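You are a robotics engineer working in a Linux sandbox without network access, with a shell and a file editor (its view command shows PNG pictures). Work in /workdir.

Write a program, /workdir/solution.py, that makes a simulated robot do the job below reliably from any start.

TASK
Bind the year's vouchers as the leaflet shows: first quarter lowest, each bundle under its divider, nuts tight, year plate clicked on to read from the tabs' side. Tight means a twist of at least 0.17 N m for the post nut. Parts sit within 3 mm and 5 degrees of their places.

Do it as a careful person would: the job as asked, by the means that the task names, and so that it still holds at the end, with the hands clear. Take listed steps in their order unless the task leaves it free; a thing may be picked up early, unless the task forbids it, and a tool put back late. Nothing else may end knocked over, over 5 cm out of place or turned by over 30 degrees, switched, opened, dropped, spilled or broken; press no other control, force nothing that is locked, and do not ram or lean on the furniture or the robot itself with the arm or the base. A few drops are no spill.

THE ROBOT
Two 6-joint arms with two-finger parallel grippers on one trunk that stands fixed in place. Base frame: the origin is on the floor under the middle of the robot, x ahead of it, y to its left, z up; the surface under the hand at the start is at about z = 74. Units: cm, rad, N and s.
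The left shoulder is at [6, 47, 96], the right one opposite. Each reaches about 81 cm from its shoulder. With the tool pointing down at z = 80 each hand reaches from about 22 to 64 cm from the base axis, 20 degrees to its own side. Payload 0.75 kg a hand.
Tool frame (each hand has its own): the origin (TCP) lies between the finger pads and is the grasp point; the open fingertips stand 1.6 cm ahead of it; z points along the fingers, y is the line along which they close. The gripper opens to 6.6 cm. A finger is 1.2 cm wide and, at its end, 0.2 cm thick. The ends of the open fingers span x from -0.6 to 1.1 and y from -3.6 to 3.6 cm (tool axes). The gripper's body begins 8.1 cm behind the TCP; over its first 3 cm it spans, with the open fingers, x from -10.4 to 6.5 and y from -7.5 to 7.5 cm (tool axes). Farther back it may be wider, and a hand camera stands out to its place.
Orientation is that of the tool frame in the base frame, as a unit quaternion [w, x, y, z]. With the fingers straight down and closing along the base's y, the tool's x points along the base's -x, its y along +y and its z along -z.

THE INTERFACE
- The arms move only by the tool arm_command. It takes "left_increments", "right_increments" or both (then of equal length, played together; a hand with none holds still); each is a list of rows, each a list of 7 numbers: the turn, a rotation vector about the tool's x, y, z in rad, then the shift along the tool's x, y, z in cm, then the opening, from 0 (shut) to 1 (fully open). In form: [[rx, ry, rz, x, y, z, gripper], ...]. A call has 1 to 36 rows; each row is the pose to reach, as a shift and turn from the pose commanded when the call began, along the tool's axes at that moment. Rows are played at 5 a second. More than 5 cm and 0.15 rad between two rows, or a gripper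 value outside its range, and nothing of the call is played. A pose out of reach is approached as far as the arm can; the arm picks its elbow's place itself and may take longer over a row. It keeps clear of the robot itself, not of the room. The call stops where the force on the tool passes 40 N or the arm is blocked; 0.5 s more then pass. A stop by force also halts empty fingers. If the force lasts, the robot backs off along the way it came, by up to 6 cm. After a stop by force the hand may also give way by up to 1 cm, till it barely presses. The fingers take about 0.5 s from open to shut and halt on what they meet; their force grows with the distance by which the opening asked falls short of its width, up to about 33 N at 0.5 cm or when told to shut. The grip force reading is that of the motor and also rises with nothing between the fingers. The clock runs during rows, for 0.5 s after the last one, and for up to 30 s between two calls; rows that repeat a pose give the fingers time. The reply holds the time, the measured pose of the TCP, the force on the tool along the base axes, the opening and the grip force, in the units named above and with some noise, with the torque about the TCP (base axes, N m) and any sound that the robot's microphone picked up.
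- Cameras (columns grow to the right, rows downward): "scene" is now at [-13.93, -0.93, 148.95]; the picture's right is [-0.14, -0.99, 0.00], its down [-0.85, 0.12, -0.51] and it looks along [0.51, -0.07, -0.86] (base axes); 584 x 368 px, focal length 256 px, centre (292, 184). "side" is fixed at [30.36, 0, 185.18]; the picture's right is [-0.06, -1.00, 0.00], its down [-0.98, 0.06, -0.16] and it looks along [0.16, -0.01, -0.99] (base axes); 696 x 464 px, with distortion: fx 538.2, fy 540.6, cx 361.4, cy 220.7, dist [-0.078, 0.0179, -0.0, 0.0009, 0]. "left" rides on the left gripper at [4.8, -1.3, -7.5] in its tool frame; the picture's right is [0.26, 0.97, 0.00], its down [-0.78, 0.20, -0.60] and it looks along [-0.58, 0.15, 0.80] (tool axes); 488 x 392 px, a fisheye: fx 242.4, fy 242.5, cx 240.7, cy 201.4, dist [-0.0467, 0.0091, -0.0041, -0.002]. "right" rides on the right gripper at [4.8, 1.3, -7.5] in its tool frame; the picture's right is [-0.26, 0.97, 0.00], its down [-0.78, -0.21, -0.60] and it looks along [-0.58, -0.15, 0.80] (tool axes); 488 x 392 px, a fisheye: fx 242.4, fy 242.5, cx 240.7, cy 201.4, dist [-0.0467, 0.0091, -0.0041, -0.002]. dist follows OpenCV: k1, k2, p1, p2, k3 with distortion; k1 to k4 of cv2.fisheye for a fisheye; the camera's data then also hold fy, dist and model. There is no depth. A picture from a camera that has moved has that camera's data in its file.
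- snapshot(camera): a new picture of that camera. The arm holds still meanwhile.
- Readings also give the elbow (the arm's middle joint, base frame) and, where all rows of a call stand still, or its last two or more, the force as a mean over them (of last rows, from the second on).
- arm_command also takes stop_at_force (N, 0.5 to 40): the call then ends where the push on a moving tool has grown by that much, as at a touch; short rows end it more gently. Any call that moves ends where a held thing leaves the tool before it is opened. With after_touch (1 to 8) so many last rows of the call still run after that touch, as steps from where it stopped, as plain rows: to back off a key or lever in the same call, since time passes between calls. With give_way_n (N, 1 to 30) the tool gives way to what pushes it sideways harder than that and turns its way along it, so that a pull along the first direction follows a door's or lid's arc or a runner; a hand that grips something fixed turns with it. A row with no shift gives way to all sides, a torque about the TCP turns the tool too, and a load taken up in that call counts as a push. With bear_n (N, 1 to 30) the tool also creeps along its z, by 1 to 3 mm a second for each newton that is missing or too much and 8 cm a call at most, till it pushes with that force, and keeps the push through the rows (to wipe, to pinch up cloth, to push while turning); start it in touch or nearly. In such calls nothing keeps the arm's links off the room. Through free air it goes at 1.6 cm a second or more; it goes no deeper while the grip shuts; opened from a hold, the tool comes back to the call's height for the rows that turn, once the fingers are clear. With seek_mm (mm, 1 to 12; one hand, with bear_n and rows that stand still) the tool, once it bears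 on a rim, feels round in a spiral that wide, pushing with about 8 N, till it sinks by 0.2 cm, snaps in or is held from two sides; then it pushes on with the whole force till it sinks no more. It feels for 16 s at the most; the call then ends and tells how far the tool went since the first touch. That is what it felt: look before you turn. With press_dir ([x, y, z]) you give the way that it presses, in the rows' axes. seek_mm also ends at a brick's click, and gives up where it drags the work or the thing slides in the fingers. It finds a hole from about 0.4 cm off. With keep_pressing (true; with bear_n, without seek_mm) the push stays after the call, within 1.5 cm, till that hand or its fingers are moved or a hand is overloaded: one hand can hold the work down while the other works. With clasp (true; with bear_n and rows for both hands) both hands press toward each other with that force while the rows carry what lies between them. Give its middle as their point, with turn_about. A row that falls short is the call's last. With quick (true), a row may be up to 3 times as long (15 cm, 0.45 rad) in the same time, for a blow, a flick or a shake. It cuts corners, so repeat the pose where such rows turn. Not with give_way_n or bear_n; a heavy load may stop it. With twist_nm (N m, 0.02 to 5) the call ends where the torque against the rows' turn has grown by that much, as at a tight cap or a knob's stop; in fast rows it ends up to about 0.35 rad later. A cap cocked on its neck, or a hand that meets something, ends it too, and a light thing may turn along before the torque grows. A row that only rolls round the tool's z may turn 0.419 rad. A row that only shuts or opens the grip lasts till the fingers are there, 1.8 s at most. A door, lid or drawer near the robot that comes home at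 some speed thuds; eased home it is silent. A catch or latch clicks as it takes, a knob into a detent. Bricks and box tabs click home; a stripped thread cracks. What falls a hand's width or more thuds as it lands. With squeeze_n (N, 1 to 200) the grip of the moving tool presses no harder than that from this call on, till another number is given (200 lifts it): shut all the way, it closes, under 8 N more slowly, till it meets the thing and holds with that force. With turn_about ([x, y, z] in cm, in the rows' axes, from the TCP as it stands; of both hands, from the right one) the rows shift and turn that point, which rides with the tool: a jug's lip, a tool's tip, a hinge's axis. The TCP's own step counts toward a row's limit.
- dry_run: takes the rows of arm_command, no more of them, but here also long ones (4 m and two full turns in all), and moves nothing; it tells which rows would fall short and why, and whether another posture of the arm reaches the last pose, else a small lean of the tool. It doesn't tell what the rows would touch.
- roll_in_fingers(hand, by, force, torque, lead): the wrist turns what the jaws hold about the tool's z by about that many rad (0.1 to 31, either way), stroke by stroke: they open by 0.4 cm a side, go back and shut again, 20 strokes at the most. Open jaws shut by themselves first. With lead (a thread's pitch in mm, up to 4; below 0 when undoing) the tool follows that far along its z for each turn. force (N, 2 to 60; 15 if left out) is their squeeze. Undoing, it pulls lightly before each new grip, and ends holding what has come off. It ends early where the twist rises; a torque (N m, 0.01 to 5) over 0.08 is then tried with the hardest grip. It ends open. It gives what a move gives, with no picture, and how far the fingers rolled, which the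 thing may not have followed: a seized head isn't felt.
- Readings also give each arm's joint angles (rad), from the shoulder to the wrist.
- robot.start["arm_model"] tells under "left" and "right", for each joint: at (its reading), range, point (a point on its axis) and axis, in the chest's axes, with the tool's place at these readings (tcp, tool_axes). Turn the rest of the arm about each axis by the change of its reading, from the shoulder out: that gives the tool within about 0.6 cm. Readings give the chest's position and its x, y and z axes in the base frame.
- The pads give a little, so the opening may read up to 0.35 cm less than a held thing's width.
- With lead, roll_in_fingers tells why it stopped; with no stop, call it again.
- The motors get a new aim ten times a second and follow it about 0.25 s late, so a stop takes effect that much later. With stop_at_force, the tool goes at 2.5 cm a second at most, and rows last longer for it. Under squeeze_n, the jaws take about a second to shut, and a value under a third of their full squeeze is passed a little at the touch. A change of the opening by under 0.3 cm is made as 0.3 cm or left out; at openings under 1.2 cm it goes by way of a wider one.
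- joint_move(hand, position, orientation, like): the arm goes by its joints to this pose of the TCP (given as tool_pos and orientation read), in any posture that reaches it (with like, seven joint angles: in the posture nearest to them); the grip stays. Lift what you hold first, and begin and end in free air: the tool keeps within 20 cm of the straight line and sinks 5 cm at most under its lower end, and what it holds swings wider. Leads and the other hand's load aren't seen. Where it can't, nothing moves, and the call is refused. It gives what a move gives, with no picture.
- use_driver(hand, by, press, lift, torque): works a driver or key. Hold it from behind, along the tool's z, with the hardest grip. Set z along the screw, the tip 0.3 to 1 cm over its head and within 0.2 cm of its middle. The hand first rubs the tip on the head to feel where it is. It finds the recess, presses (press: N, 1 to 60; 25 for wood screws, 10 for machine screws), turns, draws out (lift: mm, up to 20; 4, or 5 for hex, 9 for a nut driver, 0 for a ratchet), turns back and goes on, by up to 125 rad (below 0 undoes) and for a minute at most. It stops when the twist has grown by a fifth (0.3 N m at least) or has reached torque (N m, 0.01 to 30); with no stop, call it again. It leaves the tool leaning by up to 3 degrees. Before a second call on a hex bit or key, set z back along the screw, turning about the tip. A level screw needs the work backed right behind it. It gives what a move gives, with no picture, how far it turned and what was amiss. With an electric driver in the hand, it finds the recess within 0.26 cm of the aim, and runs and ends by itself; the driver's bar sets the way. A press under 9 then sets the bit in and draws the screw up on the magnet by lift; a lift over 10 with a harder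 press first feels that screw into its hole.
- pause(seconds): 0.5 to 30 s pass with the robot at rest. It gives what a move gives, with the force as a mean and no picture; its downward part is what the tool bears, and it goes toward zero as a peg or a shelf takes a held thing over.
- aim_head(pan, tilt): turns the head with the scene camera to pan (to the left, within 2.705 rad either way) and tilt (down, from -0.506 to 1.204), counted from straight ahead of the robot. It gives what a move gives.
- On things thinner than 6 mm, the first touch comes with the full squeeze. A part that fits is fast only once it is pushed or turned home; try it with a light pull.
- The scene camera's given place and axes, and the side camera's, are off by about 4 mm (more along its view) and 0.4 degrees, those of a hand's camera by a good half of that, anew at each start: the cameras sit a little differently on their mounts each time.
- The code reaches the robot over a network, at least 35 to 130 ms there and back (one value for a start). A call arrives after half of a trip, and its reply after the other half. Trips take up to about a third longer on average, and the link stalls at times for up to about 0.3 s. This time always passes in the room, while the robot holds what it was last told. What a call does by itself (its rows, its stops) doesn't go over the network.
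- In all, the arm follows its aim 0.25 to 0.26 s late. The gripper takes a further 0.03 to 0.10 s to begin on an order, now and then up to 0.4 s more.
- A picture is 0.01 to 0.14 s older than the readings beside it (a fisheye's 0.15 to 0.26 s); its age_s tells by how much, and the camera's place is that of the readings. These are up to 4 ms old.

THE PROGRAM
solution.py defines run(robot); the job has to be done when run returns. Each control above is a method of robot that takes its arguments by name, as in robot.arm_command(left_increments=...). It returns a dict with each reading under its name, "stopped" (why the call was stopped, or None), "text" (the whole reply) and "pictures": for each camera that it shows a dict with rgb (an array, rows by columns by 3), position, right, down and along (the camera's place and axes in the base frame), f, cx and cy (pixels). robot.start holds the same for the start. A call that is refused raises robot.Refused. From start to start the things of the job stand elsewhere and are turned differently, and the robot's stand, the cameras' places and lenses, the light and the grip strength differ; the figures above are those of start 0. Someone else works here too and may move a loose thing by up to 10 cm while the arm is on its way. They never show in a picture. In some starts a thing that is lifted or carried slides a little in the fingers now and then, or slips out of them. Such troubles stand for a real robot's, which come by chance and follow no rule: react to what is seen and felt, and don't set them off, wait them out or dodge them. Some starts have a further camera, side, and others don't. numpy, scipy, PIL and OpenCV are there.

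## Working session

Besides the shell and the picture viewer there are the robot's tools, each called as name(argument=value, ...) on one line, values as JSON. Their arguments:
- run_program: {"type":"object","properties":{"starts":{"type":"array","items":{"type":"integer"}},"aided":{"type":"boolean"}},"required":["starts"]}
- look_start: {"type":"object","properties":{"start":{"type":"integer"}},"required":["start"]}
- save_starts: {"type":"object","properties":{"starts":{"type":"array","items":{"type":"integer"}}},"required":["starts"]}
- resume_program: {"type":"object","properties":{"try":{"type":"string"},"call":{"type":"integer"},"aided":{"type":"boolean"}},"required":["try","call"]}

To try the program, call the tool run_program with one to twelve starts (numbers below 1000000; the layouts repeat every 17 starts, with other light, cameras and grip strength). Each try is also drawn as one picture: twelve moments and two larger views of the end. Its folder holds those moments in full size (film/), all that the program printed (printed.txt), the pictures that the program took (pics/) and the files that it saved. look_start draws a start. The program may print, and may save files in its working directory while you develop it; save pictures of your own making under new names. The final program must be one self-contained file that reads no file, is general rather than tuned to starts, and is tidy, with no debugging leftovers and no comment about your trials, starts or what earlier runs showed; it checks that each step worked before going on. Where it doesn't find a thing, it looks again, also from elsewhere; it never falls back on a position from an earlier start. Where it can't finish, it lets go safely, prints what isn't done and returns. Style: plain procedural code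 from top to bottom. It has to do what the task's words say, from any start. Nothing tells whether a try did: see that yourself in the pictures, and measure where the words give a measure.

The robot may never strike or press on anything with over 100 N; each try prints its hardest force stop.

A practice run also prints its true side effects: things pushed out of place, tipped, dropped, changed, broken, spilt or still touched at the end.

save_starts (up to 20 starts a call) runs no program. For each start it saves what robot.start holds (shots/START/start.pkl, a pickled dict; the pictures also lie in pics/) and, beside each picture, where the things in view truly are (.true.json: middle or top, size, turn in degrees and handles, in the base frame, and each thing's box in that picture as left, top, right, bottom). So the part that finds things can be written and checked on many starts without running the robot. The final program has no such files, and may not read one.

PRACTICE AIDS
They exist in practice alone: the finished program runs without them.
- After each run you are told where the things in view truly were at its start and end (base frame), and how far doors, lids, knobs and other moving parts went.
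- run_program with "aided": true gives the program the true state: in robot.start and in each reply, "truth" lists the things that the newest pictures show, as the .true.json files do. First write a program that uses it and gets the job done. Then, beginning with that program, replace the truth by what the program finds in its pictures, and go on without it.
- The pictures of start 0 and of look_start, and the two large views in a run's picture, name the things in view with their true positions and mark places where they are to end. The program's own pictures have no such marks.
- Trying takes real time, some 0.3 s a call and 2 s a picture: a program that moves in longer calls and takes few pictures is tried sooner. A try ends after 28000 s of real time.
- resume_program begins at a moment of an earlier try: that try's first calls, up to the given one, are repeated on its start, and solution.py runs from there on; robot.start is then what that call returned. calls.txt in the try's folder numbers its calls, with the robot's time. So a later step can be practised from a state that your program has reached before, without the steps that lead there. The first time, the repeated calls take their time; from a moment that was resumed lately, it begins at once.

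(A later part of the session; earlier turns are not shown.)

```bash
cd /workdir && cat src/50_plan.py
```

```text
# ---------------------------------------------------------------- planning

def hand_points(gap):
    """Points on the face of the gripper's body, on the camera and on the fingers."""
    points = [(x, y, -9.7) for x in np.linspace(-10.4, 6.5, 13) for y in np.linspace(-7.5, 7.5, 11) if abs(x) < 5 or abs(y) < 5]
    points += [(x, y, -9.0) for x in (4, 5, 6) for y in np.linspace(-2.4, 2.4, 5)]
    for back in np.arange(0, 9.7, 0.6):
        thick = np.interp(back, (0, 2.9, 3.0, 6.5), (0.23, 1.4, 2.3, 3.6))
        points += [(x, side * (gap / 2 + y), -back) for side in (1, -1) for y in (0, thick / 2, thick)
                   for x in np.linspace(TIP_FAR - 0.36 * back, TIP_NEAR + 0.22 * back, 2 + int(back / 1.5))]
    return np.array(points)


def gap_to_box(points, pose, low, high):
    """How far the points stay from a box that reaches from its pose down to the table."""
    local = apply(inv(pose), points)
    return np.c_[low - local[:, :2], local[:, :2] - high, local[:, 2]].max(1).min()


def gap_to_posts(points, back):
    return min(gap_to_box(points, back @ flat(*post, POST_HEIGHT), -0.7, 0.7) for post in POSTS)


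def room(points, ignore):
    """How far the points stay from the leaflet, the robot's stand, the card rests, the binder and the parts."""
    x, y, z = points.T
    gaps = [np.maximum(LEAFLET[0] - 2 + 0.2 * (z - TABLE) - x, np.abs(y - LEAFLET[1]) - LEAFLET_WIDTH / 2 - 1.5).min(),
            np.maximum(x - STAND_EDGE, z - STAND_TOP).min()]
    for name in set(PLACE) - set(ignore) - set(STACK):
        corners = corners_of(name)[:, :2]
        gaps.append(gap_to_box(points, PLACE[name], corners.min(0), corners.max(0)))
    if "rests" not in ignore:
        gaps += [gap_to_box(points, rest, -5, 5) for rest in RESTS]
    if "back" not in ignore:
        gaps += [gap_to_posts(points, PLACE["back"]), gap_to_box(points, PLACE["back"] @ flat(z=stack_height()), (-7.3, -4), (7.3, 3))]
    return min(gaps)


def footprint(name, margin):
    length, width, thick = SIZE[name]
    return np.array([(x, y, -thick) for x in np.linspace(-1, 1, int(length) + 4) * (length / 2 + margin * (0.6 if length > 5 else 1))
                     for y in np.linspace(-1, 1, int(width) + 4) * (width / 2 + margin)])


def free_room(name, pose, ignore=()):
    """How much room is left round a part, with space for the fingers, if it is put down there."""
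    return room(apply(raised(pose, -1), footprint(name, 2.2)), (name, *ignore))


def on_rest(name, pose):
    return pose[2, 3] - SIZE[name][2] > TABLE + 0.6


def grips(name, pose):
    """The ways to take a part: a cost, the hand's pose in the part's frame, and the width between the fingers."""
    length, width, thick = SIZE[name]
    depth = thick - 0.3 if "bundle" in name else {"back": 0.4, "cover": 0.6, "bar": 0.4, "plate": 0.6}.get(name, 0.7)
    depth = min(depth, thick + (0.05 if not on_rest(name, pose) else 0.25 if name in STRAYS else 1))
    offsets, yaws = (0,), (0, np.pi)
    if name in NUTS:
        depth, yaws = 0.9, np.arange(36) * np.pi / 18
    elif name == "plate":
        yaws = np.arange(4) * np.pi / 2
    elif "divider" in name:
        offsets = [x for x in (0, -1.1, 1.1, -2, 2, -5.9, 5.9) if abs(x - TAB_X[name.split()[0]]) > 2.7]
    else:
        offsets = (0, -1, 1, -2, 2) + (-3.5, 3.5) * ("bundle" in name) + (-5.9, 5.9) * (name == "cover")
    for lean in (0, 0.15, 0.3, 0.45, 0.6, 0.72):
        for yaw in yaws:
            across = abs(np.sin(yaw)) > 0.5 and name == "plate"
            for offset in offsets:
                middle = 0.0 if name in NUTS and lean == 0 else (TIP_NEAR + TIP_FAR) / 2
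                grip = flat(offset, 0, 0.48 * np.sin(lean) - depth, yaw) @ pointing_down(0, lean) @ flat(x=-middle)
                yield lean + 0.12 * abs(offset) + 0.2 * across, grip, length if across else width


def opening_for(width):
    return min(width + 1.8, FULL_OPENING)


def pickups(name, pose):
    """The grips with which a hand can take the part from this pose, the best first.

    A part that has fallen may lie on others, which the fingertips may then touch.
    """
    options, ignore = [], [name] + ["rests"] * int(on_rest(name, pose) and tilt_of(pose) < 0.05)
    for cost, grip, width in grips(name, pose):
        goal = pose @ grip
        for hand in HANDS:
            failures = sum(hand == other and apart(goal, tried)[0] < 2.5 and apart(goal, tried)[1] < 0.1 for other, tried in FAILED)
            if failures < 2 and reachable(hand, goal, 0.4) and reachable(hand, raised(goal, 3.5), 0.4):
                points = apply(raised(goal, 0.6 * (name in STRAYS)), hand_points(opening_for(width)))
                spare = min(room(points, ignore), gap_to_posts(points, pose) if name == "back" else 9)
                if spare > 0.05 and points[:, 2].min() > TABLE - 0.25:
                    strain = 0.02 * abs(joints_for(hand, goal)[5]) + 0.15 * max(overreach(hand, goal) + 1.5, 0)
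                    options.append((cost + max(0.6 - spare, 0) + strain + 0.5 * failures, hand, grip, width))
    return [option[1:] for option in sorted(options, key=lambda option: option[0])]


def can_place(hand, grip, goal):
    return reachable(hand, goal @ grip, 0.5) and reachable(hand, at_height(goal @ grip, CLEAR), 0.5)


def mounting_pose(name, hand, grip):
    """Where the part goes on the binder, turned to suit this grip if it may be."""
    yaws = np.arange(16) * np.pi / 8 if name in NUTS else (0, np.pi) if name == "bar" else (0,)
    return min([PLACE["back"] @ seat(name) @ flat(yaw=yaw) for yaw in yaws],
               key=lambda goal: abs(joints_for(hand, goal @ grip)[5]) - 9 * can_place(hand, grip, goal))


def can_mount(name, hand, grip):
    if np.arccos(-grip[2, 2]) > (0.05 if name in NUTS else 0.35 if name == "plate" else 0.65) or abs(grip[0, 3]) > 3.0:
        return False
    goal = mounting_pose(name, hand, grip)
    return can_place(hand, grip, goal) and (name not in LAYERS or gap_to_posts(apply(goal @ grip, hand_points(FULL_OPENING)), PLACE["back"]) > 0.3)


def table_places(hand, near, far):
    """Points on the table at such distances from a shoulder, away from the binder's place, each with its bearing."""
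    points = [np.array([x, y]) for x in range(26, 58, 3) for y in range(-60, 61, 3) if x > 42 or abs(y) > 20]
    return [(point, np.arctan2(*(point - SHOULDER[hand][:2])[::-1])) for point in points if near < norm(point - SHOULDER[hand][:2]) < far]


def staging_place(name, hand, grip, suits=lambda hand, grip: True):
    """A free place where this hand can put the part down so that a grip that suits can take it again."""
    thick, places = SIZE[name][2], []
    if resting_height(name) > REST + thick - 0.1:
        places += [(rest[0, 3] - 99, raised(rest, thick) @ flat(yaw=yaw), ["rests"]) for rest in RESTS for yaw in (0, np.pi)]
    for point, bearing in table_places(hand, 34, 58):
        cost = norm(point - PLACE[name][:2, 3]) + 3 * max(norm(point - SHOULDER[hand][:2]) - 54, 0)
        yaw = bearing - yaw_of(grip @ pointing_down())
        places += [(cost + 5 * abs(twist), flat(*point, TABLE + thick, yaw + twist), []) for twist in (0, -0.6, 0.6)]
    tried = 0
    for _, goal, ignore in sorted(places, key=lambda place: place[0]):
        if free_room(name, goal, ignore) > (-1.0 if ignore else 0.5) and can_place(hand, grip, goal):
            if room(apply(goal @ grip, hand_points(FULL_OPENING)), [name, *ignore]) > 0.3 and (tried := tried + 1) < 60:
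                if any(suits(*option[:2]) for option in pickups(name, goal)):
                    return goal
    return None


def end_grip(name):
    """A grip at a part's end, away from any tab, with the hand leaning out over that end."""
    length, _, thick = SIZE[name]
    yaw = np.pi * ("divider" in name and TAB_X[name.split()[0]] < 0)
    return flat(yaw=yaw) @ flat(1.0 - length / 2, 0, 0.3 - min(thick, 0.8)) @ pointing_down(0, 0.72) @ flat(x=-(TIP_NEAR + TIP_FAR) / 2)


def tipping(name, pose):
    """The hand's way as it raises one end of a part and tips it past the upright, over its other end."""
    grip, points, path = end_grip(name), hand_points(FULL_OPENING), []
    hinge = pose @ flat(yaw=yaw_of(grip @ pointing_down())) @ flat(SIZE[name][0] / 2, 0, -SIZE[name][2])
    for angle in np.linspace(0.07, 2.0, 26):
        step = hinge @ frame(turn(1, angle)) @ inv(hinge) @ pose @ grip
        path.append(raised(step, max(0.4 * angle, TABLE + 0.6 * angle - apply(step, points)[:, 2].min())))
    return path


def tipping_place(name, hand):
    """A free place where this hand has the room to tip a part over, or None."""
    places = [(norm(point - PLACE[name][:2, 3]), flat(*point, TABLE + SIZE[name][2], bearing + yaw))
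              for point, bearing in table_places(hand, 36, 50) for yaw in (1.5, -1.5, 1.64, -1.64)]
    for _, place in sorted(places, key=lambda place: place[0]):
        landing = place @ flat(yaw=yaw_of(end_grip(name) @ pointing_down())) @ flat(x=SIZE[name][0])
        if min(free_room(name, place), free_room(name, landing)) > 0.5 and abs(landing[1, 3]) < 58 and landing[0, 3] > 28:
            path = tipping(name, place)[::5]
            if all(reachable(hand, pose, 1) and room(apply(pose, hand_points(FULL_OPENING)), [name]) > 0.7 for pose in path):
                return place
    return None


def pressing_pose(name, hand, spot):
    """The most upright pose in which the shut fingertips bear on this spot of a part's top, or None."""
    for lean in (0.3, 0.45, 0.6, 0.75, 0.05):
        press = spot @ pointing_down(0, lean) @ flat(x=-TIP_NEAR)
        points = apply(raised(press, 0.5 * (name in STRAYS)), hand_points(0))
        if reachable(hand, raised(press, 2), 0.3) and min(room(points, [name]), gap_to_posts(points, PLACE["back"])) > 0.2:
            return press
    return None


def drags(name, suits):
    """Ways to slide a part to a handier place under the fingertips, the best first: the hand, its first and last pose, the shift."""
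    pose, options = PLACE[name], []
    needed = min(room(apply(pose, footprint(name, 0)), [name]), 0.3) - 0.05
    for hand in HANDS:
        outward = pose[:2, 3] - SHOULDER[hand][:2]
        spots = [flat(*apply(pose, (x, 0, 0)), np.arctan2(outward[1], outward[0]) + twist)
                 for x in (0, -1, 1, -2.5, 2.5, -4.5, 4.5) if abs(x) < SIZE[name][0] / 2 - 1 for twist in (0, -0.8, 0.8)]
        spot = next((spot for spot in spots if pressing_pose(name, hand, spot) is not None), None)
        for heading in () if spot is None else np.arange(20) * np.pi / 10:
            spare, gain = 1.0, 0
            for distance in np.arange(1.5, 17, 1.5):
                shift = flat(*(distance * turn(2, heading)[:, 0]))
                spare, end = min(spare, room(apply(shift @ pose, footprint(name, 0)), [name])), pressing_pose(name, hand, shift @ spot)
                radius = norm(outward + shift[:2, 3])
                if spare < needed or end is None or radius > max(norm(outward), 58):
                    break
                cost = 0.3 * distance + 1.5 * max(radius - 55, 0) * (gain < 2) - 25 * gain - 4 * min(spare, free_room(name, shift @ pose))
                options.append((cost, hand, pressing_pose(name, hand, spot), end, shift))
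                if gain == 2:
                    break
                ways = pickups(name, shift @ pose)
                gain = bool(ways) + any(suits(*option[:2]) for option in ways)
    return [option[1:] for option in sorted(options, key=lambda option: option[0])]


def binder_places():
    """Places for the binder that both hands reach pointing down, the best first, each with what lies in the way."""
    places = []
    for x in np.arange(26.5, 32, 1.5):
        for y in np.arange(-9, 8, 1.5):
            for slant in (0, -0.25, 0.25):
                pose = flat(x, y, TABLE + 0.4, np.pi / 2 + slant)
                if all(reachable(hand, flat(x, y + 2 * shift, 87) @ pointing_down(), 0.5) for hand in HANDS for shift in (-1, 1)):
                    if free_room("back", pose, PLACE) >= 0.2:
                        blockers = [name for name in PLACE if name != "back" and free_room("back", pose, set(PLACE) - {name}) < 0.2]
                        cost = sum(5 if on_rest(name, PLACE[name]) else 1 for name in blockers) + 0.01 * np.hypot(x - 29, y + 1) + 0.3 * abs(slant) - 0.1 * min(free_room("back", pose, blockers), 2)
                        places.append((cost, pose, blockers))
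    return [place[1:] for place in sorted(places, key=lambda place: place[0])]


def viewpoints(hand, hover, points):
    """Poses near the hover from which the camera looks steeply on these points, past the fingers and what they hold."""
    arm = ARM[hand]
    view = field_of_view(hand, arm["lens"])
    if "held" in arm:
        hide(view, hull_mask(view, inv(arm["mount"]) @ arm["held"], corners_of(arm["load"])))
    margin = cv2.distanceTransform(np.pad(view["open"][1:-1, 1:-1], 1).astype(np.uint8), cv2.DIST_L2, 3)
    shifts = np.array([(x, y, z) for x in np.arange(-14, 14.1) for y in np.arange(-14, 14.1) for z in (2, 3.5, 5, 7)])
    camera = hover @ arm["mount"]
    rays = points - camera[:3, 3] - shifts[:, None]
    spare = sample(margin, project(view, rays @ camera[:3, :3])).min(1)
    costs = 0.6 * norm(shifts, axis=1) + 14 * (norm(rays[..., :2], axis=2) / -rays[..., 2]).max(1) + 1.5 * np.maximum(18 - spare, 0)
    costs += 20 * (spare < 6)
    costs += 1.5 * np.maximum(STAND_EDGE + 9 - hover[0, 3] - shifts[:, 0], 0)
    chosen = []
    for index in np.argsort(costs):
        if len(chosen) == 4 or chosen and costs[index] > costs[chosen[0]] + 9:
            break
        if all(norm(shifts[index] - shifts[other]) > 2.9 for other in chosen) and reachable(hand, flat(*shifts[index]) @ hover, 0.6):
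            chosen.append(index)
    if not chosen:
        raise Trouble("the binder is out of reach")
    DBG[:] = [(*shifts[i], int(spare[i]), round(float((norm(rays[i, :, :2], axis=1) / -rays[i, :, 2]).max()), 2)) for i in chosen]
    return [flat(*shifts[index]) @ hover for index in chosen]
```

```bash
cd /workdir && cat src/60_handle.py src/70_mount.py
```

```text
# ---------------------------------------------------------------- taking and putting down

def squeeze_for(name):
    return 10 if "divider" in name else 25


def holds(hand):
    return "held" in ARM[hand] and abs(ARM[hand]["gap"] - ARM[hand]["held gap"]) < 0.4


def check_hold(view, name):
    """Notes how the picture shows the part to sit in the fingers, and hides it in the picture."""
    arm = ARM[view["hand"]]
    if not holds(view["hand"]):
        raise Trouble(f"the {name} has left the fingers")
    expected = inv(arm["mount"]) @ arm["held"]
    slips = [flat(), flat(z=0.4), frame(turn(1, 0.2)), frame(turn(1, -0.2)), flat(x=0.6), flat(x=-0.6)]
    for guess in [inv(arm["mount"]) @ slip @ arm["held"] for slip in slips]:
        if name in NUTS:
            nut = fit_nut(view, guess, (0.03, 0.03, 0.001, 1, 1, 0.1))
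            pose = nut["pose"] if nut["found"] > 0.5 else None
        elif name == "plate":
            pose, likeness = fit_plate(view, guess, (0.03, 0.1, 0.1, 1, 1, 0.1))
            pose = pose if likeness > 0.65 else None
        else:
            sighting = fit_part(view, name, guess, slack=NARROW if name == "bar" else LOOSE)
            pose = sighting and sighting["pose"]
        if pose is not None:
            arm["held"] = arm["mount"] @ pose
            hide(view, hull_mask(view, pose, corners_of(name)))
            return apart(expected, pose)
    raise Trouble(f"the {name} does not sit in the fingers as it should")


def confirm_place(hand, name):
    """Looks at a part once more. False if it doesn't lie as it was thought to."""
    last, flipped, pose = PLACE[name], name in FLIPPED, sight(look(hand), name)
    if pose is None:
        locate(name)
        return False
    PLACE[name] = pose
    return apart(last, pose)[0] < 1.2 and (apart(last, pose)[1] < 0.15 or name in NUTS) and flipped == (name in FLIPPED)


def unjam(hand, name):
    """Turns a part level about its hole, if it hangs askew on a post."""
    pose = PLACE[name]
    for hole in holes_of(name) if name in LAYERS and tilt_of(pose) > 0.05 else ():
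        hole = apply(MIRROR if name in FLIPPED else np.eye(4), (*hole, 0))
        if norm(apply(inv(PLACE["back"]) @ pose, hole)[:2] - POSTS, axis=1).min() < 0.7:
            level = flat(*apply(pose, hole), yaw_of(pose)) @ flat(*-hole)
            return glide(hand, level @ inv(ARM[hand]["held"]))


def take(hand, name, grip, width):
    """Shuts the fingers on a part, after two looks at it. False if that has to be planned anew."""
    FAILED.append((hand, PLACE[name] @ grip))
    use(hand)
    travel(hand, aloft(hand, PLACE[name] @ grip))
    set_grip(hand, FULL_OPENING)
    if not confirm_place(hand, name):
        return False
    follow(hand, line(true_pose(hand), PLACE[name] @ flat(z=3.0) @ grip, 1.5))
    if not confirm_place(hand, name):
        return False
    if opening_for(width) < FULL_OPENING:
        set_grip(hand, opening_for(width))
    settle(hand, PLACE[name] @ flat(z=0.6 - grip[2, 3]) @ grip)
    lower(hand, PLACE[name] @ grip)
    gap = set_grip(hand, 0, squeeze_for(name))
    if not width - 0.6 < gap < width + 0.3:
        set_grip(hand, opening_for(width))
        raise Trouble(f"the fingers missed the {name}")
    ARM[hand].update({"load": name, "held": inv(true_pose(hand)) @ PLACE[name], "held gap": gap})
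    FAILED.pop()
    forget_mark(name)
    unjam(hand, name)
    return True


def let_go(hand):
    set_grip(hand, opening_for(ARM[hand]["gap"]))
    ARM[hand].pop("held", None)
    rise(hand)


def put_down(hand, name, goal):
    arm = ARM[hand]
    travel(hand, aloft(hand, goal @ inv(arm["held"])))
    try:
        check_hold(look(hand), name)
    except Trouble:
        if not holds(hand):
            raise
    pose = goal @ inv(arm["held"])
    pose = at_height(pose, max(pose[2, 3], TABLE + 0.1))
    follow(hand, line(true_pose(hand), raised(pose, 2.5), 1.5))
    settle(hand, raised(pose, 0.8), 0.25)
    lower(hand, pose)
    let_go(hand)
    PLACE[name] = goal


def bear_down(hand, path, force, **options):
    """Moves along these poses while pressing straight down."""
    down = true_pose(hand)[:3, :3].T @ (0, 0, -1)
    reply = follow(hand, path, bear_n=force, press_dir=down.tolist(), **options)
    lose_aim(hand)
    return reply


def drag(name, hand, start, end, shift):
    """Pulls a part over the table with the fingertips on its top."""
    use(hand)
    travel(hand, aloft(hand, start))
    set_grip(hand, FULL_OPENING)
    planned = PLACE[name]
    if not confirm_place(hand, name):
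        return
    start, end = (flat(*(PLACE[name] - planned)[:3, 3]) @ pose for pose in (start, end))
    set_grip(hand, 0, 10)
    follow(hand, line(true_pose(hand), raised(start, 3), 1.5))
    settle(hand, raised(start, 0.5), 0.25)
    forget_mark(name)
    lift = true_pose(hand)[2, 3] - start[2, 3]
    bear_down(hand, [raised(pose, lift) for pose in [start] * 7 + line(start, end, 0.65)], 3)
    PLACE[name] = shift @ PLACE[name]
    rise(hand)
    set_grip(hand, FULL_OPENING)
    confirm_place(hand, name)


def tip_over(hand, name):
    """Turns a part that lies upside down at a tipping place over one of its ends."""
    if not take(hand, name, end_grip(name), SIZE[name][1]):
        return
    path = tipping(name, PLACE[name])
    for start in range(0, len(path), 9):
        follow(hand, path[start:start + 9])
    PLACE[name] = levelled(path[-1] @ ARM[hand].pop("held"), TABLE + SIZE[name][2])
    set_grip(hand, FULL_OPENING)
    follow(hand, line(true_pose(hand), at_height(path[9], CLEAR + 4), 2))
    locate(name)


def fetch(name, suits):
    """Gets a part into a hand, right side up and in a grip that suits, if need be by way of other places. Returns the hand."""
    if name not in PLACE:
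        locate(name, "cover" if name == "bar" else None)
    for _ in range(14):
        tipping_places = {hand: tipping_place(name, hand) for hand in HANDS if name in FLIPPED}

        def will_do(hand, grip):
            if not tipping_places:
                return suits(hand, grip)
            return tipping_places[hand] is not None and can_place(hand, grip, tipping_places[hand])

        options = pickups(name, PLACE[name])
        choice = next(((option, None) for option in options if will_do(*option[:2])), None)
        choice = choice or next(((option, place) for option in options[:4]
                                 if (place := staging_place(name, *option[:2], will_do)) is not None), None)
        if choice is None:
            if not (ways := drags(name, will_do)):
                break
            drag(name, *ways[0])
            continue
        (hand, grip, width), place = choice
        if not take(hand, name, grip, width):
            continue
        if place is None and not tipping_places:
            return hand
        put_down(hand, name, tipping_places[hand] if place is None else place)
        if place is None:
            tip_over(hand, name)
    raise Trouble(f"the {name} can't be taken")


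def put_aside(name):
    """Moves a part that lies in the way to a free place."""
    hand = fetch(name, lambda hand, grip: staging_place(name, hand, grip) is not None)
    place = staging_place(name, hand, inv(ARM[hand]["held"]))
    if place is None:
        raise Trouble(f"there is no room for the {name}")
    put_down(hand, name, place)

# ---------------------------------------------------------------- putting a part on the binder

def set_out_binder(name):
    """Moves the binder's back to where both hands reach it pointing down."""
    goal, blockers = binder_places()[0]
    for blocker in blockers:
        put_aside(blocker)
    hand = fetch("back", lambda hand, grip: can_place(hand, grip, goal))
    put_down(hand, "back", goal)
    if not confirm_place(hand, "back"):
        raise Trouble("the binder is not where it was put")


def pegs_for(name):
    """The tips of the posts, or the ends of the stud, that a part goes over, in the back's frame."""
    if name == "plate":
        return np.array([(x, STUD_Y, seat("cover")[2, 3] + STUD_HEIGHT) for x, _ in holes_of(name)])
    return np.array([(*post, POST_HEIGHT) for post in ([POSTS[NUTS.index(name)]] if name in NUTS else POSTS)])


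def hover_over_pegs(hand, name):
    """The hand's pose with the held part just over its pegs."""
    goal = mounting_pose(name, hand, inv(ARM[hand]["held"]))
    return at_height(goal, PLACE["back"][2, 3] + pegs_for(name)[0, 2] + SIZE[name][2] + 0.3) @ inv(ARM[hand]["held"])


def holes_from_pegs(hand, name):
    """How far the held part's holes lie beside their pegs, and how deep the pegs reach into them."""
    holes = apply(inv(PLACE["back"]) @ true_pose(hand) @ ARM[hand]["held"], [(*hole, -SIZE[name][2]) for hole in holes_of(name)])
    offsets = holes[:, None] - pegs_for(name)
    return norm(offsets[..., :2], axis=2).min(1).max(), -offsets[..., 2].max() - GIVE * max(ARM[hand]["force"][2], 0)


def find_pegs(view, name):
    """The back's pose, measured on the pegs for this part. None if the picture doesn't show them."""
    if name != "plate":
        return find_posts(view, levelled(PLACE["back"]), pegs_for(name)[:, :2], stack_height())
    cover = find_stud(view, PLACE["back"] @ seat("cover"))
    return None if cover is None else cover @ inv(seat("cover"))


def aim_at_pegs(hand, name, rank):
    """Measures the pegs and the held part in one picture, and brings the part just over the pegs."""
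    points = [(x, y, z) for x, y, top in pegs_for(name) for z in np.linspace(min(max(stack_height(), 3), top - 0.5), top, 4)]
    for rank in range(rank, rank + 4):
        poses = viewpoints(hand, hover_over_pegs(hand, name), apply(PLACE["back"], points))
        travel(hand, poses[rank % len(poses)])
        view = look(hand)
        check_hold(view, name)
        back = find_pegs(view, name)
        note('pegs', name, rank, np.array(DBG), None if back is None else to_vector(inv(PLACE['back']) @ back)[2:] * [57, 10, 10, 10])
        if back is not None:
            PLACE["back"] = back
            break
        if (back := sight(view, "back")) is not None:
            PLACE["back"] = back
    else:
        raise Trouble(f"the place for the {name} can't be made out")
    follow(hand, line(true_pose(hand), raised(hover_over_pegs(hand, name), 2), 1.5))
    for _ in range(3):
        settle(hand, hover_over_pegs(hand, name), 0.07)
        slip, twist = check_hold(look(hand), name)
        note('hover', slip, twist, holes_from_pegs(hand, name)[0])
        if holes_from_pegs(hand, name)[0] < 0.11 and twist < 0.03:
            return


def goes_over_posts(hand, name):
    """Feels down from the hover. True if the holes sink well below the tips, without a push."""
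    steps, enough = ((0.8, 0.3), 0.3) if name in NUTS else ((1.3, 0.6), 0.55)
    for step in steps:
        follow(hand, line(true_pose(hand), raised(true_pose(hand), -step), 0.4))
        slip, twist = check_hold(look(hand), name)
        depth = holes_from_pegs(hand, name)[1]
        note('in', slip, twist, ARM[hand]['force'], depth)
        if depth > enough or ARM[hand]["force"][2] > 8 or slip + 3 * twist > 0.25:
            break
    return depth > enough


def thread(name):
    """Fetches a layer or a nut and gets it over the tips of its posts. Returns the hand that holds it."""
    hand = fetch(name, lambda hand, grip: can_mount(name, hand, grip))
    beside, depth = holes_from_pegs(hand, name)
    if name in LAYERS and beside < 0.7 and depth > 0.3:
        return hand
    back = PLACE["back"]
    for attempt in range(5):
        aim_at_pegs(hand, name, attempt)
        if goes_over_posts(hand, name):
            return hand
        rise(hand)
        PLACE["back"] = back if attempt % 2 == 0 else PLACE["back"]
    raise Trouble(f"the {name} does not go over the posts")


def is_seated(view, name):
    """Whether the picture shows the layer in its place on the binder, whose place is then noted anew."""
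    goal = PLACE["back"] @ seat(name)
    pose = sight_flat(view, name, goal, goal[:2, 3], 4)
    note('seated', name, None if pose is None else to_vector(inv(goal) @ pose) * [57, 57, 57, 10, 10, 10])
    if pose is None or name in FLIPPED or tilt_of(pose) > 0.05 or abs(pose[2, 3] - goal[2, 3]) > 0.35:
        return False
    if name == "bar" and apart(goal, pose)[1] > np.pi / 2:
        pose = pose @ flat(yaw=np.pi)
    back = levelled(pose @ inv(seat(name)), PLACE["back"][2, 3])
    if not posts_fit(view, back):
        return False
    if name != "bar":
        PLACE["back"] = back
    return True


def add_layer(name):
    """Lowers a layer over the posts and lets it go on the stack."""
    hand = thread(name)
    arm = ARM[hand]
    end = mounting_pose(name, hand, inv(arm["held"])) @ inv(arm["held"])
    lower(hand, at_height(end, max(end[2, 3], PLACE["back"][2, 3] + stack_height() + 0.15)))
    note('down', arm['force'], to_vector(inv(end) @ true_pose(hand)) * [57, 57, 57, 10, 10, 10])
    let_go(hand)
    set_grip(hand, FULL_OPENING)
    if not is_seated(look(hand), name):
        raise Trouble(f"the {name} is not seen on the stack")
```

```bash
cd /workdir && cat src/75_finish.py src/80_run.py; cat dev/logger.py dev/full.py dev/drop.py build.py
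```

```text
# ---------------------------------------------------------------- the nuts and the plate

def spin(hand, angle, **options):
    """Turns the wrist quickly. Returns the reply."""
    aim, count = ARM[hand]["aim"], int(abs(angle) / 0.4) + 1
    return play(hand, [aim + np.eye(6)[5] * angle * (i + 1) / count for i in range(count)], **options)


def follow_binder(view, name):
    """Notes where the picture shows the binder, which may have turned about this nut's post. Returns that angle."""
    post, camera = PLACE["back"] @ seat(name), camera_pose(view)
    fits = [fit(view, inv(camera) @ post @ flat(yaw=yaw) @ inv(seat(name)) @ seat("cover"), outline("cover"),
                (14, 10, 10, 6, 4, 3, 2.5, 1.5), (0.002, 0.002, 0.2, 1, 1, 0.03)) for yaw in (0, -0.15, -0.3, -0.45)]
    best = max(fits, key=lambda one: one["found"] * one["seen"])
    DBG[:] = [best["found"], best["seen"]]
    if best["found"] > 0.65 and best["seen"] > 0.4:
        PLACE["back"] = levelled(camera @ best["pose"] @ inv(seat("cover")), PLACE["back"][2, 3])
    return yaw_of(inv(post) @ PLACE["back"])


def nut_on_post(view, name):
    """How far the picture shows the nut to stand over the bar, or None if it isn't on its post."""
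    goal, camera = PLACE["back"] @ seat(name), camera_pose(view)
    shifts = [(0, 0)] + [0.35 * turn(2, angle)[:2, 0] for angle in np.arange(6) * np.pi / 3]
    fits = [fit_nut(view, inv(camera) @ goal @ flat(*shift, height), (0.002, 0.002, 0.001, 1, 1, 0.5)) for shift in shifts for height in (0.1, 0.6)]
    best = max(fits, key=lambda one: one["found"])
    offset = (camera @ best["pose"] - goal)[:3, 3]
    DBG[:] = [best["found"], best["seen"], *offset]
    if best["found"] < 0.55 or norm(offset[:2]) > 1.0 or not -0.4 < offset[2] < 1.1:
        return None
    PLACE["back"] = flat(*offset[:2]) @ PLACE["back"]
    PLACE[name] = raised(PLACE["back"] @ seat(name), offset[2])
    return offset[2]


def over_bar(hand):
    """How high the fingertips are over the clamp bar."""
    return true_pose(hand)[2, 3] + 0.7 * GIVE * max(ARM[hand]["force"][2], 0) - PLACE["back"][2, 3] - stack_height()


def grip_nut(hand, name, wrist, inset):
    """Lifts the fingers off the nut, turns the wrist back to this angle, looks, and grips the nut anew.

    The inset is how far the nut lies from the wrist's axis toward the middle of the pads.
    """
    set_grip(hand, 4.6)
    ARM[hand].pop("held", None)
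    follow(hand, line(true_pose(hand), raised(true_pose(hand), 2.7 - over_bar(hand)), 1.0))
    spin(hand, wrist - ARM[hand]["joints"][5])
    view = look(hand)
    follow_binder(view, name)
    if (height := nut_on_post(view, name)) is None:
        raise Trouble(f"the {name} is not seen on its post")
    goal = flat(*PLACE[name][:3, 3], yaw_of(true_pose(hand) @ pointing_down())) @ pointing_down() @ flat(-inset, 0, 0.9 + min(height, 0))
    settle(hand, goal, 0.16)
    note('grip', np.array(DBG), to_vector(inv(goal) @ true_pose(hand))[3:] * 10, over_bar(hand))
    if abs(set_grip(hand, 0, 200) - SIZE[name][0]) > 0.35:
        raise Trouble(f"the fingers missed the {name}")
    return height


def run_down(hand, name):
    """Spins a nut down its post till it bears on the bar. Returns the twist that the wrist reads at idle."""
    idle = []
    for _ in range(14):
        height = grip_nut(hand, name, -2.7, 0.08)
        if height < 0.3 and len(idle) > 8:
            break
        reply = spin(hand, 5.4, bear_n=5, twist_nm=0.11)
        lose_aim(hand)
        note('fast', reply[hand + "_torque"][2], bool(reply["stopped"]), ARM[hand]['force'], over_bar(hand))
        if reply["stopped"] and height < 0.35:
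            break
        idle += [] if reply["stopped"] else [reply[hand + "_torque"][2]]
    else:
        raise Trouble(f"the {name} does not run down its post")
    return np.median(idle) if len(idle) > 2 else 0.04


def tighten(hand, name, idle):
    """Turns a nut on in small steps till it is tight, pressing just so hard that the binder doesn't turn along."""
    press, reached = 5, 0.0
    for _ in range(5):
        grip_nut(hand, name, -2.0, 0.27)
        twists = [0.0, 0.0]
        for _ in range(10):
            nut, start = PLACE["back"] @ seat(name), true_pose(hand)
            path = [nut @ flat(yaw=-0.1 * step) @ inv(nut) @ start for step in (1, 2, 3, 4)]
            reply = follow(hand, path, rest=3, bear_n=press)
            twists.append(reply[hand + "_torque"][2] - idle)
            lose_aim(hand)
            angle = follow_binder(look(hand), name)
            note('slow', press, twists[-1], ARM[hand]['force'], over_bar(hand), ARM[hand]['gap'], angle, np.array(DBG), [l for l in txt(reply) if 'allow' not in l], TRUTH.get('back', {}).get('yaw'), [t[2] for t in nuts_truth(_LOG[-1]['reply']) if t[0] == 'post n' and norm(np.array(t[1]) - nut[:3, 3]) < 3])
            if over_bar(hand) < 0.1 or ARM[hand]["gap"] < 2.22:
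                break
            reached = max(reached, np.mean(twists[-2:]))
            if reached > 1.35 * TIGHT:
                return
            if angle < -0.07:
                press = min(press + 3, 14)
                break
        if reached > 1.15 * TIGHT and max(twists) < reached + 0.02:
            return
    if reached < 1.1 * TIGHT:
        raise Trouble(f"the {name} does not come tight")


def hand_over(name):
    """Brings the nearer hand over a part's place on the binder, open and pointing down. Returns the hand."""
    place = (PLACE["back"] @ seat(name))[:2, 3]
    hand = min(HANDS, key=lambda hand: norm(place - SHOULDER[hand][:2]))
    use(hand)
    set_grip(hand, FULL_OPENING)
    travel(hand, overlook(hand, place, CLEAR + 1))
    return hand


def add_nut(name):
    """Sets a nut on its post, unless it is there, and screws it tight."""
    hand = hand_over(name) if on_binder(name) else thread(name)
    tighten(hand, name, run_down(hand, name))
    let_go(hand)


def set_on_stud(name):
    """Fetches the plate, feels its socket onto the stud and lets it go there."""
    hand = fetch(name, lambda hand, grip: can_mount(name, hand, grip))
    for attempt in range(4):
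        aim_at_pegs(hand, name, attempt)
        set_grip(hand, 0, 200)
        follow(hand, line(true_pose(hand), raised(true_pose(hand), -0.5), 0.2))
        reply = bear_down(hand, [true_pose(hand)] * 3, 12, seek_mm=4)
        check_hold(look(hand), name)
        note('seek', txt(reply)[1:], ARM[hand]['force'], *holes_from_pegs(hand, name), tr('plate'))
        if holes_from_pegs(hand, name)[1] > 0.08 or snapped():
            PLACE[name] = PLACE["back"] @ seat(name)
            return let_go(hand)
        rise(hand)
    raise Trouble(f"the {name} does not go onto the stud")


def snapped():
    return any("snap" in sound or "click" in sound for sound in HEARD)


def plate_in_place(hand, name):
    """Looks at the plate on the cover. Its pose, if it lies on the stud and reads from the tabs' side."""
    view, goal = look(hand), PLACE["back"] @ seat(name)
    pose = find_plate(view, goal[:2, 3], 3, goal[2, 3] + 0.1)
    note('plate', None if pose is None else to_vector(inv(goal) @ pose)[2:] * [57, 10, 10, 10], tr('plate'))
    if pose is None or apart(goal, pose)[0] > 1.0 or apart(goal, pose)[1] > 0.15:
        raise Trouble(f"the {name} is not seen on the stud")
    return pose


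def add_plate(name):
    """Sets the plate on the stud, unless it is there, and presses it with the shut fingertips till it snaps."""
    if not on_binder(name):
        HEARD.clear()
        set_on_stud(name)
    hand = hand_over(name)
    plate = plate_in_place(hand, name)
    if not snapped():
        press = min([plate @ pointing_down(yaw) @ flat(x=-(TIP_NEAR + TIP_FAR) / 2) for yaw in np.arange(4) * np.pi / 2],
                    key=lambda pose: abs(joints_for(hand, pose)[5]))
        travel(hand, aloft(hand, press))
        set_grip(hand, 0, 10)
        settle(hand, raised(press, 0.7), 0.12)
        for force in (8, 14, 20, 26, 30):
            if not snapped():
                bear_down(hand, [true_pose(hand)] * 8, force)
                note('press', force, HEARD, ARM[hand]['force'], tr('plate'))
        rise(hand)
        set_grip(hand, FULL_OPENING)
        plate_in_place(hand, name)
    if not snapped():
        raise Trouble(f"the {name} does not snap on")


# ---------------------------------------------------------------- the whole job

def free_hands():
    """Puts down what a hand still holds, opens the fingers and lifts them clear."""
    for hand in HANDS:
        arm = ARM[hand]
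        if "held" in arm:
            name = arm["load"]
            STRAYS.add(name)
            PLACE[name] = levelled(true_pose(hand) @ arm["held"], resting_height(name))
            if holds(hand) and (place := staging_place(name, hand, inv(arm["held"]))) is not None:
                put_down(hand, name, place)
        set_grip(hand, max(opening_for(arm["gap"]), 3))
        arm.pop("held", None)
        rise(hand)


def look_at_binder():
    """A picture of the whole binder with its posts, taken by the nearer hand."""
    back = PLACE["back"]
    hand = min(HANDS, key=lambda hand: norm(back[:2, 3] - SHOULDER[hand][:2]))
    use(hand)
    set_grip(hand, FULL_OPENING)
    points = np.vstack([[(*post, POST_HEIGHT) for post in POSTS], corners_of("back") + (0, 0, stack_height())])
    travel(hand, viewpoints(hand, overlook(hand, back[:2, 3], CLEAR), apply(back, points))[0])
    return look(hand)


def uncover(name):
    """Looks at the parts round the last place of a lost one, and puts aside those that have been knocked about."""
    for other in set(PLACE) & set(LAYERS) - set(STACK) - {name}:
        last = PLACE[other]
        if name in PLACE and norm((last - PLACE[name])[:2, 3]) < 30:
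            locate(other)
            if other in STRAYS or norm((last - PLACE[other])[:3, 3]) > 1.5:
                put_aside(other)


def recover(name):
    """Clears up after a step that failed, and finds the binder and the part again. True if the part is in its place."""
    free_hands()
    STRAYS.add(name)
    if name != "back":
        view = look_at_binder()
        if name in LAYERS and is_seated(view, name):
            return True
        if name in NUTS:
            follow_binder(view, name)
            if nut_on_post(view, name) is not None:
                return False
        if (back := sight(view, "back")) is not None:
            PLACE["back"] = back
    try:
        locate(name)
    except Trouble:
        uncover(name)
        locate(name)
    return False


def carry_out(step, name):
    """Does a step for a part, clearing up and trying again when it fails."""
    failure = None
    for _ in range(7):
        try:
            if not (failure and recover(name)):
                step(name)
            return
        except Trouble as trouble:
            note('RECOVER', trouble)
            failure = trouble
    raise failure


def leave():
    """Lets go of what is held, and takes the hands clear of the work."""
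    for tidy_up in (free_hands, free_hands, lambda: park("left"), lambda: park("right")):
        try:
            tidy_up()
        except (Trouble, ROBOT.Refused) as trouble:
            print(f"While clearing up: {trouble}")


def run(robot):
    wake(robot)
    steps = [(set_out_binder, "back"), *((add_layer, name) for name in LAYERS), *((add_nut, name) for name in NUTS), (add_plate, "plate")]
    try:
        survey()
        checkpoint('survey')
        for step, name in steps:
            carry_out(step, name)
            STACK.extend([name] * (name != "back"))
            STRAYS.discard(name)
            note('DONE', name, tr(name), tr('back'))
            checkpoint(name)
        print("The vouchers are bound: all layers are on, both nuts are tight and the plate has snapped on.")
    except Exception as trouble:
        note(_tb.format_exc())
        print(f"Stopped: {trouble}. Not done: {', '.join(part for _, part in steps[1:] if part not in STACK)}.")
    leave()
import pickle as _pk, time as _tm, traceback as _tb, copy as _cp
_NAME={'binder back':'back','binder cover':'cover','clamp bar':'bar','post nut':'nut','year plate':'plate',**{c+' voucher bundle':c+' bundle' for c in COLOURS},**{o+' quarter divider':c+' divider' for o,c in zip(('first','second','third','fourth'),COLOURS)}}
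QUIET=set();_LIMIT=[4500];_LOG=[];_NOTE=open('notes.txt','w');_T0=_tm.time();_N=[0];TRUTH={}
np.set_printoptions(precision=2,suppress=True,linewidth=200)
def note(*a):
    if a and a[0] in QUIET: return
    print('[%d]'%_N[0],*[round(float(x),3) if isinstance(x,(float,np.floating)) else x for x in a],file=_NOTE,flush=True)
def short(T): return np.r_[T[:3,3],np.degrees([yaw_of(T),tilt_of(T)])]
class Proxy:
    def __init__(s,r): s.r=r;s.start=r.start;s.Refused=r.Refused
    def __getattr__(s,n):
        f=getattr(s.r,n)
        def g(**k):
            if _tm.time()-_T0>_LIMIT[0]: raise SystemError('practice time is over')
            try: rep=f(**k)
            except s.r.Refused as e:
                note('REFUSED',n,str(e)[:300]);raise
            _N[0]+=1
            e={'n':_N[0],'real':_tm.time()-_T0,'call':n,'args':k,'reply':{a:b for a,b in rep.items() if a!='pictures'},'where':[f.name for f in _tb.extract_stack()[:-1]][-6:]}
            if n=='snapshot':
                p=dict(rep['pictures'][k['camera']]);p['rgb']=cv2.imencode('.png',p['rgb'])[1];e['pic']=p
                e['state']=_pk.dumps(({h:{k:v for k,v in a.items() if k!='lens'} for h,a in ARM.items()},PLACE,STACK,STRAYS,FLIPPED,RESTS,LEAFLET))
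                for t in rep.get('truth',[]): TRUTH[_NAME.get(t['name'],t['name'])]=t
            if rep.get('stopped'): note('STOPPED',n,rep['stopped'])
            _LOG.append(e);return rep
        return g
def checkpoint(label):
    _pk.dump((_N[0],ARM,PLACE,STACK,MARKS,RESTS,LEAFLET,STRAYS,FLIPPED,LAYERS),open('ck_%s.pkl'%label.replace(' ','_'),'wb'));note('CHECKPOINT',label,'t=%d'%(_tm.time()-_T0))
def restore(path):
    n,a,p,s,m,r,l,*x=_pk.load(open(path,'rb'));x and (STRAYS.update(x[0]),FLIPPED.update(x[1]));LEAFLET[:]=l;_N[0]=n;ARM.update(a);PLACE.update(p);STACK[:]=s;MARKS[:]=m;RESTS[:]=r
def resume(robot,run,label):
    global ROBOT
    ROBOT=robot;restore('/workdir/runs/%s/ck_%s.pkl'%(run,label))
def txt(r): return [l for l in r['text'].split('\n') if not l.startswith(('left_','right_','chest','head','time'))]
def nuts_truth(r): return [(t['name'][:6],t['centre'],t['yaw'],t['tilt']) for t in r.get('truth',[]) if 'nut' in t['name'] or 'back' in t['name'] or 'plate' in t['name']]
def logged(body,robot):
    try: body(Proxy(robot))
    except Exception: note(_tb.format_exc());print(_tb.format_exc()[-120:])
    note('END t=%d cpu=%d'%(_tm.time()-_T0,_tm.process_time()))
    _pk.dump(_LOG,open('log.pkl','wb'))
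def tr(n):
    t=TRUTH.get(n);return t and (t['centre'],t['yaw'],t['tilt'])
def _wrap(fn,show):
    f=globals()[fn]
    def g(*a,**k):
        try: r=f(*a,**k)
        except Trouble as e: note(fn,'TROUBLE',e);raise
        note(fn,*show(r,*a));return r
    globals()[fn]=g
_wrap('take',lambda r,h,n,g,w:(h,n,'lean %.2f off %.1f'%(np.arccos(-g[2,2]),g[0,3]),r,ARM[h]['gap'],short(PLACE[n])))
_wrap('put_down',lambda r,h,n,g:(h,n,short(g)))
_wrap('drag',lambda r,n,h,a,b,s:(h,n,s[:2,3],short(PLACE[n])))
_wrap('locate',lambda r,n,*a:(n,short(PLACE[n]),'FLIPPED' if n in FLIPPED else '',tr(n)))
_wrap('tip_over',lambda r,h,n:(h,n))
_run=run
def run(robot): logged(_run,robot)
# practice: the fingers are opened on purpose some calls into a carry
_DROP={'left':None}
_play=play
def play(hand,aims,rest=2,**o):
    arm=ARM[hand]
    if 'held' in arm and _DROP['left'] is not None and not any(f.name=='tip_over' for f in _tb.extract_stack()):
        _DROP['left']-=1
        if _DROP['left']<0:
            _DROP['left']=None;aims=list(aims);k=int(_RNG.integers(len(aims)))+1
            _play(hand,aims[:k],0,**o);arm['opening']=min(1.0,(arm['gap']+1)/6.6);_play(hand,[aims[k-1]],2)
            note('RELEASED',arm['load'],[f.name for f in _tb.extract_stack()][-4:-1],true_pose(hand)[:3,3]);checkpoint('drop '+arm['load'])
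            raise Trouble('released on purpose')
    return _play(hand,aims,rest,**o)
def practice(names,step,chance=1.0):
    for name in names:
        _DROP['left']=int(_RNG.choice([0,1,1,2,2,3,4,5])) if _RNG.random()<chance else None
        carry_out(step,name);STACK.append(name);STRAYS.discard(name);note('DONE',name,tr(name),tr('back'));checkpoint(name)
import glob,sys
extra=sys.argv[1:]
src=''.join(open(f).read() for f in sorted(glob.glob('/workdir/src/[0-9]*.py')))
open('/workdir/dev/lib.py','w').write(src)
if extra!=['lib']:
    open('/workdir/solution.py','w').write(src.rstrip()+'\n'+''.join('\n\n'+open(f).read() for f in extra))
```

```bash
cd /workdir && cat dev/ed.py dev/rp.py dev/nt.sh dev/sh.py dev/v1.py; ls runs | tail -12; nproc
```

```text
def sub(f,a,b):
    s=open('/workdir/src/'+f).read();assert s.count(a)>=1,(f,a);open('/workdir/src/'+f,'w').write(s.replace(a,b))
def cut(f,a,b,new):
    s=open('/workdir/src/'+f).read();i=s.index(a);j=len(s) if b is None else s.index(b,i);open('/workdir/src/'+f,'w').write(s[:i]+new+s[j:])
from t1 import *
import glob
def loadlog(pat):
    d=sorted(glob.glob('/workdir/runs/'+pat))[-1]
    return pickle.load(open(d+'/log.pkl','rb'))
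class Rep:
    def snapshot(s,camera): return {'pictures':{camera:s.p}}
def at(L,n):
    e=next(e for e in L if e['n']==n and 'pic' in e)
    a,p,s,*x=pickle.loads(e['state']);STRAYS.clear();FLIPPED.clear()
    if len(x)>3: STRAYS.update(x[0]);FLIPPED.update(x[1]);RESTS[:]=x[2];LEAFLET[:]=x[3]
    ARM.update(a);PLACE.clear();PLACE.update(p);STACK[:]=s
    R=Rep();R.p=dict(e['pic']);R.p['rgb']=cv2.imdecode(R.p['rgb'],1);lib.ROBOT=R
    v=look(e['args']['camera']);v['truth']={NAME.get(t['name'],t['name']):t for t in e['reply'].get('truth',[])};v['n']=n
    return v
def pics(L): return [(e['n'],e['where'][-4:-1]) for e in L if 'pic' in e]
def show(v,sc=1): 
    im=np.ascontiguousarray((255*(v['rgb']/255)**.7).astype(np.uint8)[::-1,::-1]);im=cv2.resize(im,None,fx=sc,fy=sc,interpolation=cv2.INTER_AREA if sc<1 else cv2.INTER_CUBIC)
    cv2.putText(im,str(v['n']),(3,14),0,.5,(255,255,0),1);return im
#!/bin/bash
# nt.sh pattern [from-call]
for d in /workdir/runs/$1; do echo "== $(basename $d)"; grep '^\[' $d/notes.txt | awk -v a=${2:-0} '{n=substr($1,2)+0; if(n>=a)print}' | grep -v "${3:-XXXX}" | sed 's/np.float64//g; s/  */ /g; s/\[ /[/g; s/the right arm was stopped: //; s/the left arm was stopped: //; s/; the commanded pose is now the measured one//' | cut -c1-150; done
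from rp import *
ims=[]
for a in sys.argv[2:]:
    pat,ns=a.split(':');L=loadlog(pat)
    for n in ns.split(','): ims.append(show(at(L,int(n)),float(sys.argv[1])))
sv('a',ims,min(len(ims),int(3.3/float(sys.argv[1]))))
# nut fits on all logged pictures: true loose nuts, nuts on posts, bare posts
from rp import *
import collections
def fitn(view,pose,slack,depth,reach=(2.9,2.5,2,1.5,1.25)):
    edges=np.vstack([circle(0,0,0,1.22,"metal",depth=depth,count=32),circle(0,0,0,0.36,"metal",-1)])
    r=fit(view,pose,edges,reach,(slack[0],slack[1],.001,*slack[3:]));return r
out=collections.defaultdict(list)
for pat in ['031_start24','031_start51','031_start39','031_start35','031_start21','031_start32','027_start13']:
    L=loadlog(pat);k=0
    for n,w in pics(L):
        if w[-1] not in ('confirm_place','locate','survey'): continue
        e=next(e for e in L if e['n']==n)
        if e['args']['camera']=='scene': continue
        nuts=[t for t in e['reply'].get('truth',[]) if 'nut' in t['name'] and t['centre'][2]<75 and t['tilt']<5]
        if not nuts or w[-1]=='survey': continue
        k+=1
        if w[-1]=='locate' and k%3: continue
        v=at(L,n);cam=camera_pose(v)
        for t in nuts:
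            P=flat(*t['centre'][:2],75.3);q=inv(cam)@P
            if norm(q[:3,3])>27 or q[2,3]<3 or sample(v['open'],project(v,apply(q,circle(0,0,0,1.6,'metal')[None,:,:3]))).min()<.9: continue
            f=find_nuts(v,P[:2,3],3,75.3)
            old=lib.fit_nut;got=[]
            lib.fit_nut=lambda view,pose,slack=LEVEL:(got.append(pose),old(view,pose,slack))[1]
            find_nuts(v,P[:2,3],3,75.3);lib.fit_nut=old
            if not got: out[pat].append((n,0,0,0,0,0));continue
            a=fitn(v,got[0],LEVEL,0);b=fitn(v,got[0],LEVEL,1.3)
            out[pat].append((n,len(f),a['found'],b['found'],hole_depth(v,b['pose'],.85),10*norm((a['pose']-b['pose'])[:3,3])))
    a=np.array(out[pat]);print(pat,len(a),'recall %.2f'%(a[:,1]>0).mean(),'nocand',a[a[:,2]==0,0].astype(int),'old',np.percentile(a[a[:,2]>0,2],[0,10,50]),'new',np.percentile(a[a[:,2]>0,3],[0,10,50]),'hole',np.percentile(a[a[:,2]>0,4],[0,50]),'d',np.percentile(a[:,5],[50,100]))
029_start3
029_start6
029_start9
030_start14
030_start3
030_start7
031_start21
031_start24
031_start32
031_start35
031_start39
031_start51
2
```

```bash
cd /workdir/dev && grep -h STOPPED ../runs/031_start*/notes.txt | cut -d' ' -f3- | sed 's/[0-9.]\+/N/g' | sort | uniq -c | sort -rn | cut -c1-260 | head; ./nt.sh '031_start21' 400 'hover\|pegs\| in ' | cut -c1-140 | head -50; cat v2.py 2>/dev/null | head -5
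```

```text
     13 arm_command stopped in row N (right hand): the torque grew by the amount asked; the commanded pose is now the measured one
      4 arm_command stopped in row N (left hand): the torque grew by the amount asked; the commanded pose is now the measured one
      3 arm_command stopped in row N (right hand): the held thing left the tool; the commanded pose is now the measured one
      2 arm_command stopped in row N (left hand): the held thing left the tool; the commanded pose is now the measured one
== 031_start21
[400] seated bar [0. 0. 0.05 -0.72 0.27 0.43]
[400] DONE bar ([25.5, -1.1, 80.7], 90.0, 0) ([27.3, -1.0, 78.1], 91.0, 0)
[400] CHECKPOINT bar t=1038
[407] take right first nut lean 0.45 off 0.3 False 6.59 [75.3 -28.39 75.3 0. 0. ]
[415] locate first nut [75.31 -28.34 75.3 0. 0. ] None
[415] drag right first nut [-13.35 -9.7 ] [75.31 -28.34 75.3 0. 0. ]
[426] drag right first nut [-13.35 -9.7 ] [75.05 -28.15 75.3 0. 0. ]
[440] drag right first nut [-12.14 -8.82] [74.94 -27.71 75.3 0. 0. ]
[440] RECOVER the first nut can't be taken
[449] locate first nut [75.07 -27.68 75.3 0. 0. ] None
[449] RECOVER the first nut can't be taken
[457] locate first nut [75.02 -27.7 75.3 0. 0. ] None
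[457] RECOVER the first nut can't be taken
[465] locate first nut [75.04 -27.7 75.3 0. 0. ] None
[465] RECOVER the first nut can't be taken
[476] RECOVER the first nut is not seen on its post
[501] locate first nut [60.94 0.37 75.3 0. 0. ] None
[515] drag left first nut [-8.82 12.14] [51.69 12.49 75.3 0. 0. ]
[535] take left first nut lean 0.00 off 0.0 True 2.34 [51.71 12.54 75.3 0. 0. ]
[558] grip [0.69 1. -0.17 -0.02 0.54] [-0.36 -0.02 -0.57] 1.004
[560] fast 0.04 False [-0.9 4.7 -0.3] 0.741
[568] grip [0.9 1. -0.18 -0.09 0.46] [1.16 -0.7 -1.41] 1.05
[570] fast 0.04 False [0.6 0.3 12.9] 1.157
[577] grip [0.77 1. 0.01 -0. 0.37] [0.69 -0.99 -1.19] 0.928
[579] fast 0.03 False [-0.6 1.6 9.2] 0.837
[585] grip [0.79 1. -0.14 -0.07 0.33] [-0.46 -0.74 -0.72] 0.809
[587] fast 0.07 False [-2.4 6.7 5.5] 0.789
[594] grip [0.85 1. -0.21 -0.13 0.25] [0.05 -0.18 -0.81] 0.767
[596] fast 0.05 False [0.4 -0.6 6.5] 0.758
[603] grip [0.79 1. -0.02 -0.01 0.17] [0.93 -0.54 -1.13] 0.694
[605] fast 0.06 False [-0.8 3.2 5.8] 0.639
[614] grip [0.81 1. -0.21 -0.1 0.05] [1.31 -0.7 -0.92] 0.599
[616] fast -0.08 True [0.3 -2.2 3.2] 0.441
[623] grip [0.83 1. -0.08 0.01 0. ] [0.71 -0.89 0.64] 0.381
[626] slow 5 0.065 [-2.4 5.4 7.8] 0.455 2.38 0.0 [0.76 0.31] [] 90.0 [-14.0]
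[628] slow 5 0.125 [-1.1 4. 6.8] 0.434 2.38 -0.003 [0.85 0.58] [] 90.0 [-36.0]
[630] slow 5 0.125 [-3.2 9. 6.5] 0.408 2.38 -0.0 [0.89 0.69] [] 90.0 [-59.0]
[632] slow 5 0.155 [-3.7 9.6 6.4] 0.396 2.38 -0.003 [0.88 0.73] [] 90.0 [-81.0]
[634] slow 5 0.115 [-1.9 7.6 5.3] 0.356 2.36 -0.001 [0.99 0.54] [] 90.0 [-94.0]
[636] slow 5 0.155 [0.2 -0.6 7.1] 0.356 2.34 -0.004 [0.93 0.52] [] 90.0 [-107.0]
[638] slow 5 0.205 [0.9 -3.5 7.9] 0.354 2.34 0.0 [0.64 0.52] [] 90.0 [-129.0]
[640] slow 5 0.175 [1.8 -3.5 5. ] 0.273 2.34 0.0 [0.85 0.57] [] 90.0 [-150.0]
[642] slow 5 0.235 [4.6 -10.4 5.5] 0.23 2.38 0.006 [0.82 0.62] [] 90.0 [-164.0]
[644] slow 5 0.405 [3.3 -8.5 5.7] 0.153 2.34 -0.003 [0.86 0.74] [] 90.0 [-164.0]
[648] DONE first nut None ([27.2, -1.1, 78.1], 90.0, 0)
[648] CHECKPOINT first nut t=1996
[717] locate second nut [74.99 -27.73 75.3 0. 0. ] None
[717] drag left second nut [-10.92 7.94] [74.99 -27.73 75.3 0. 0. ]
[717] RECOVER the second nut can't be taken
```

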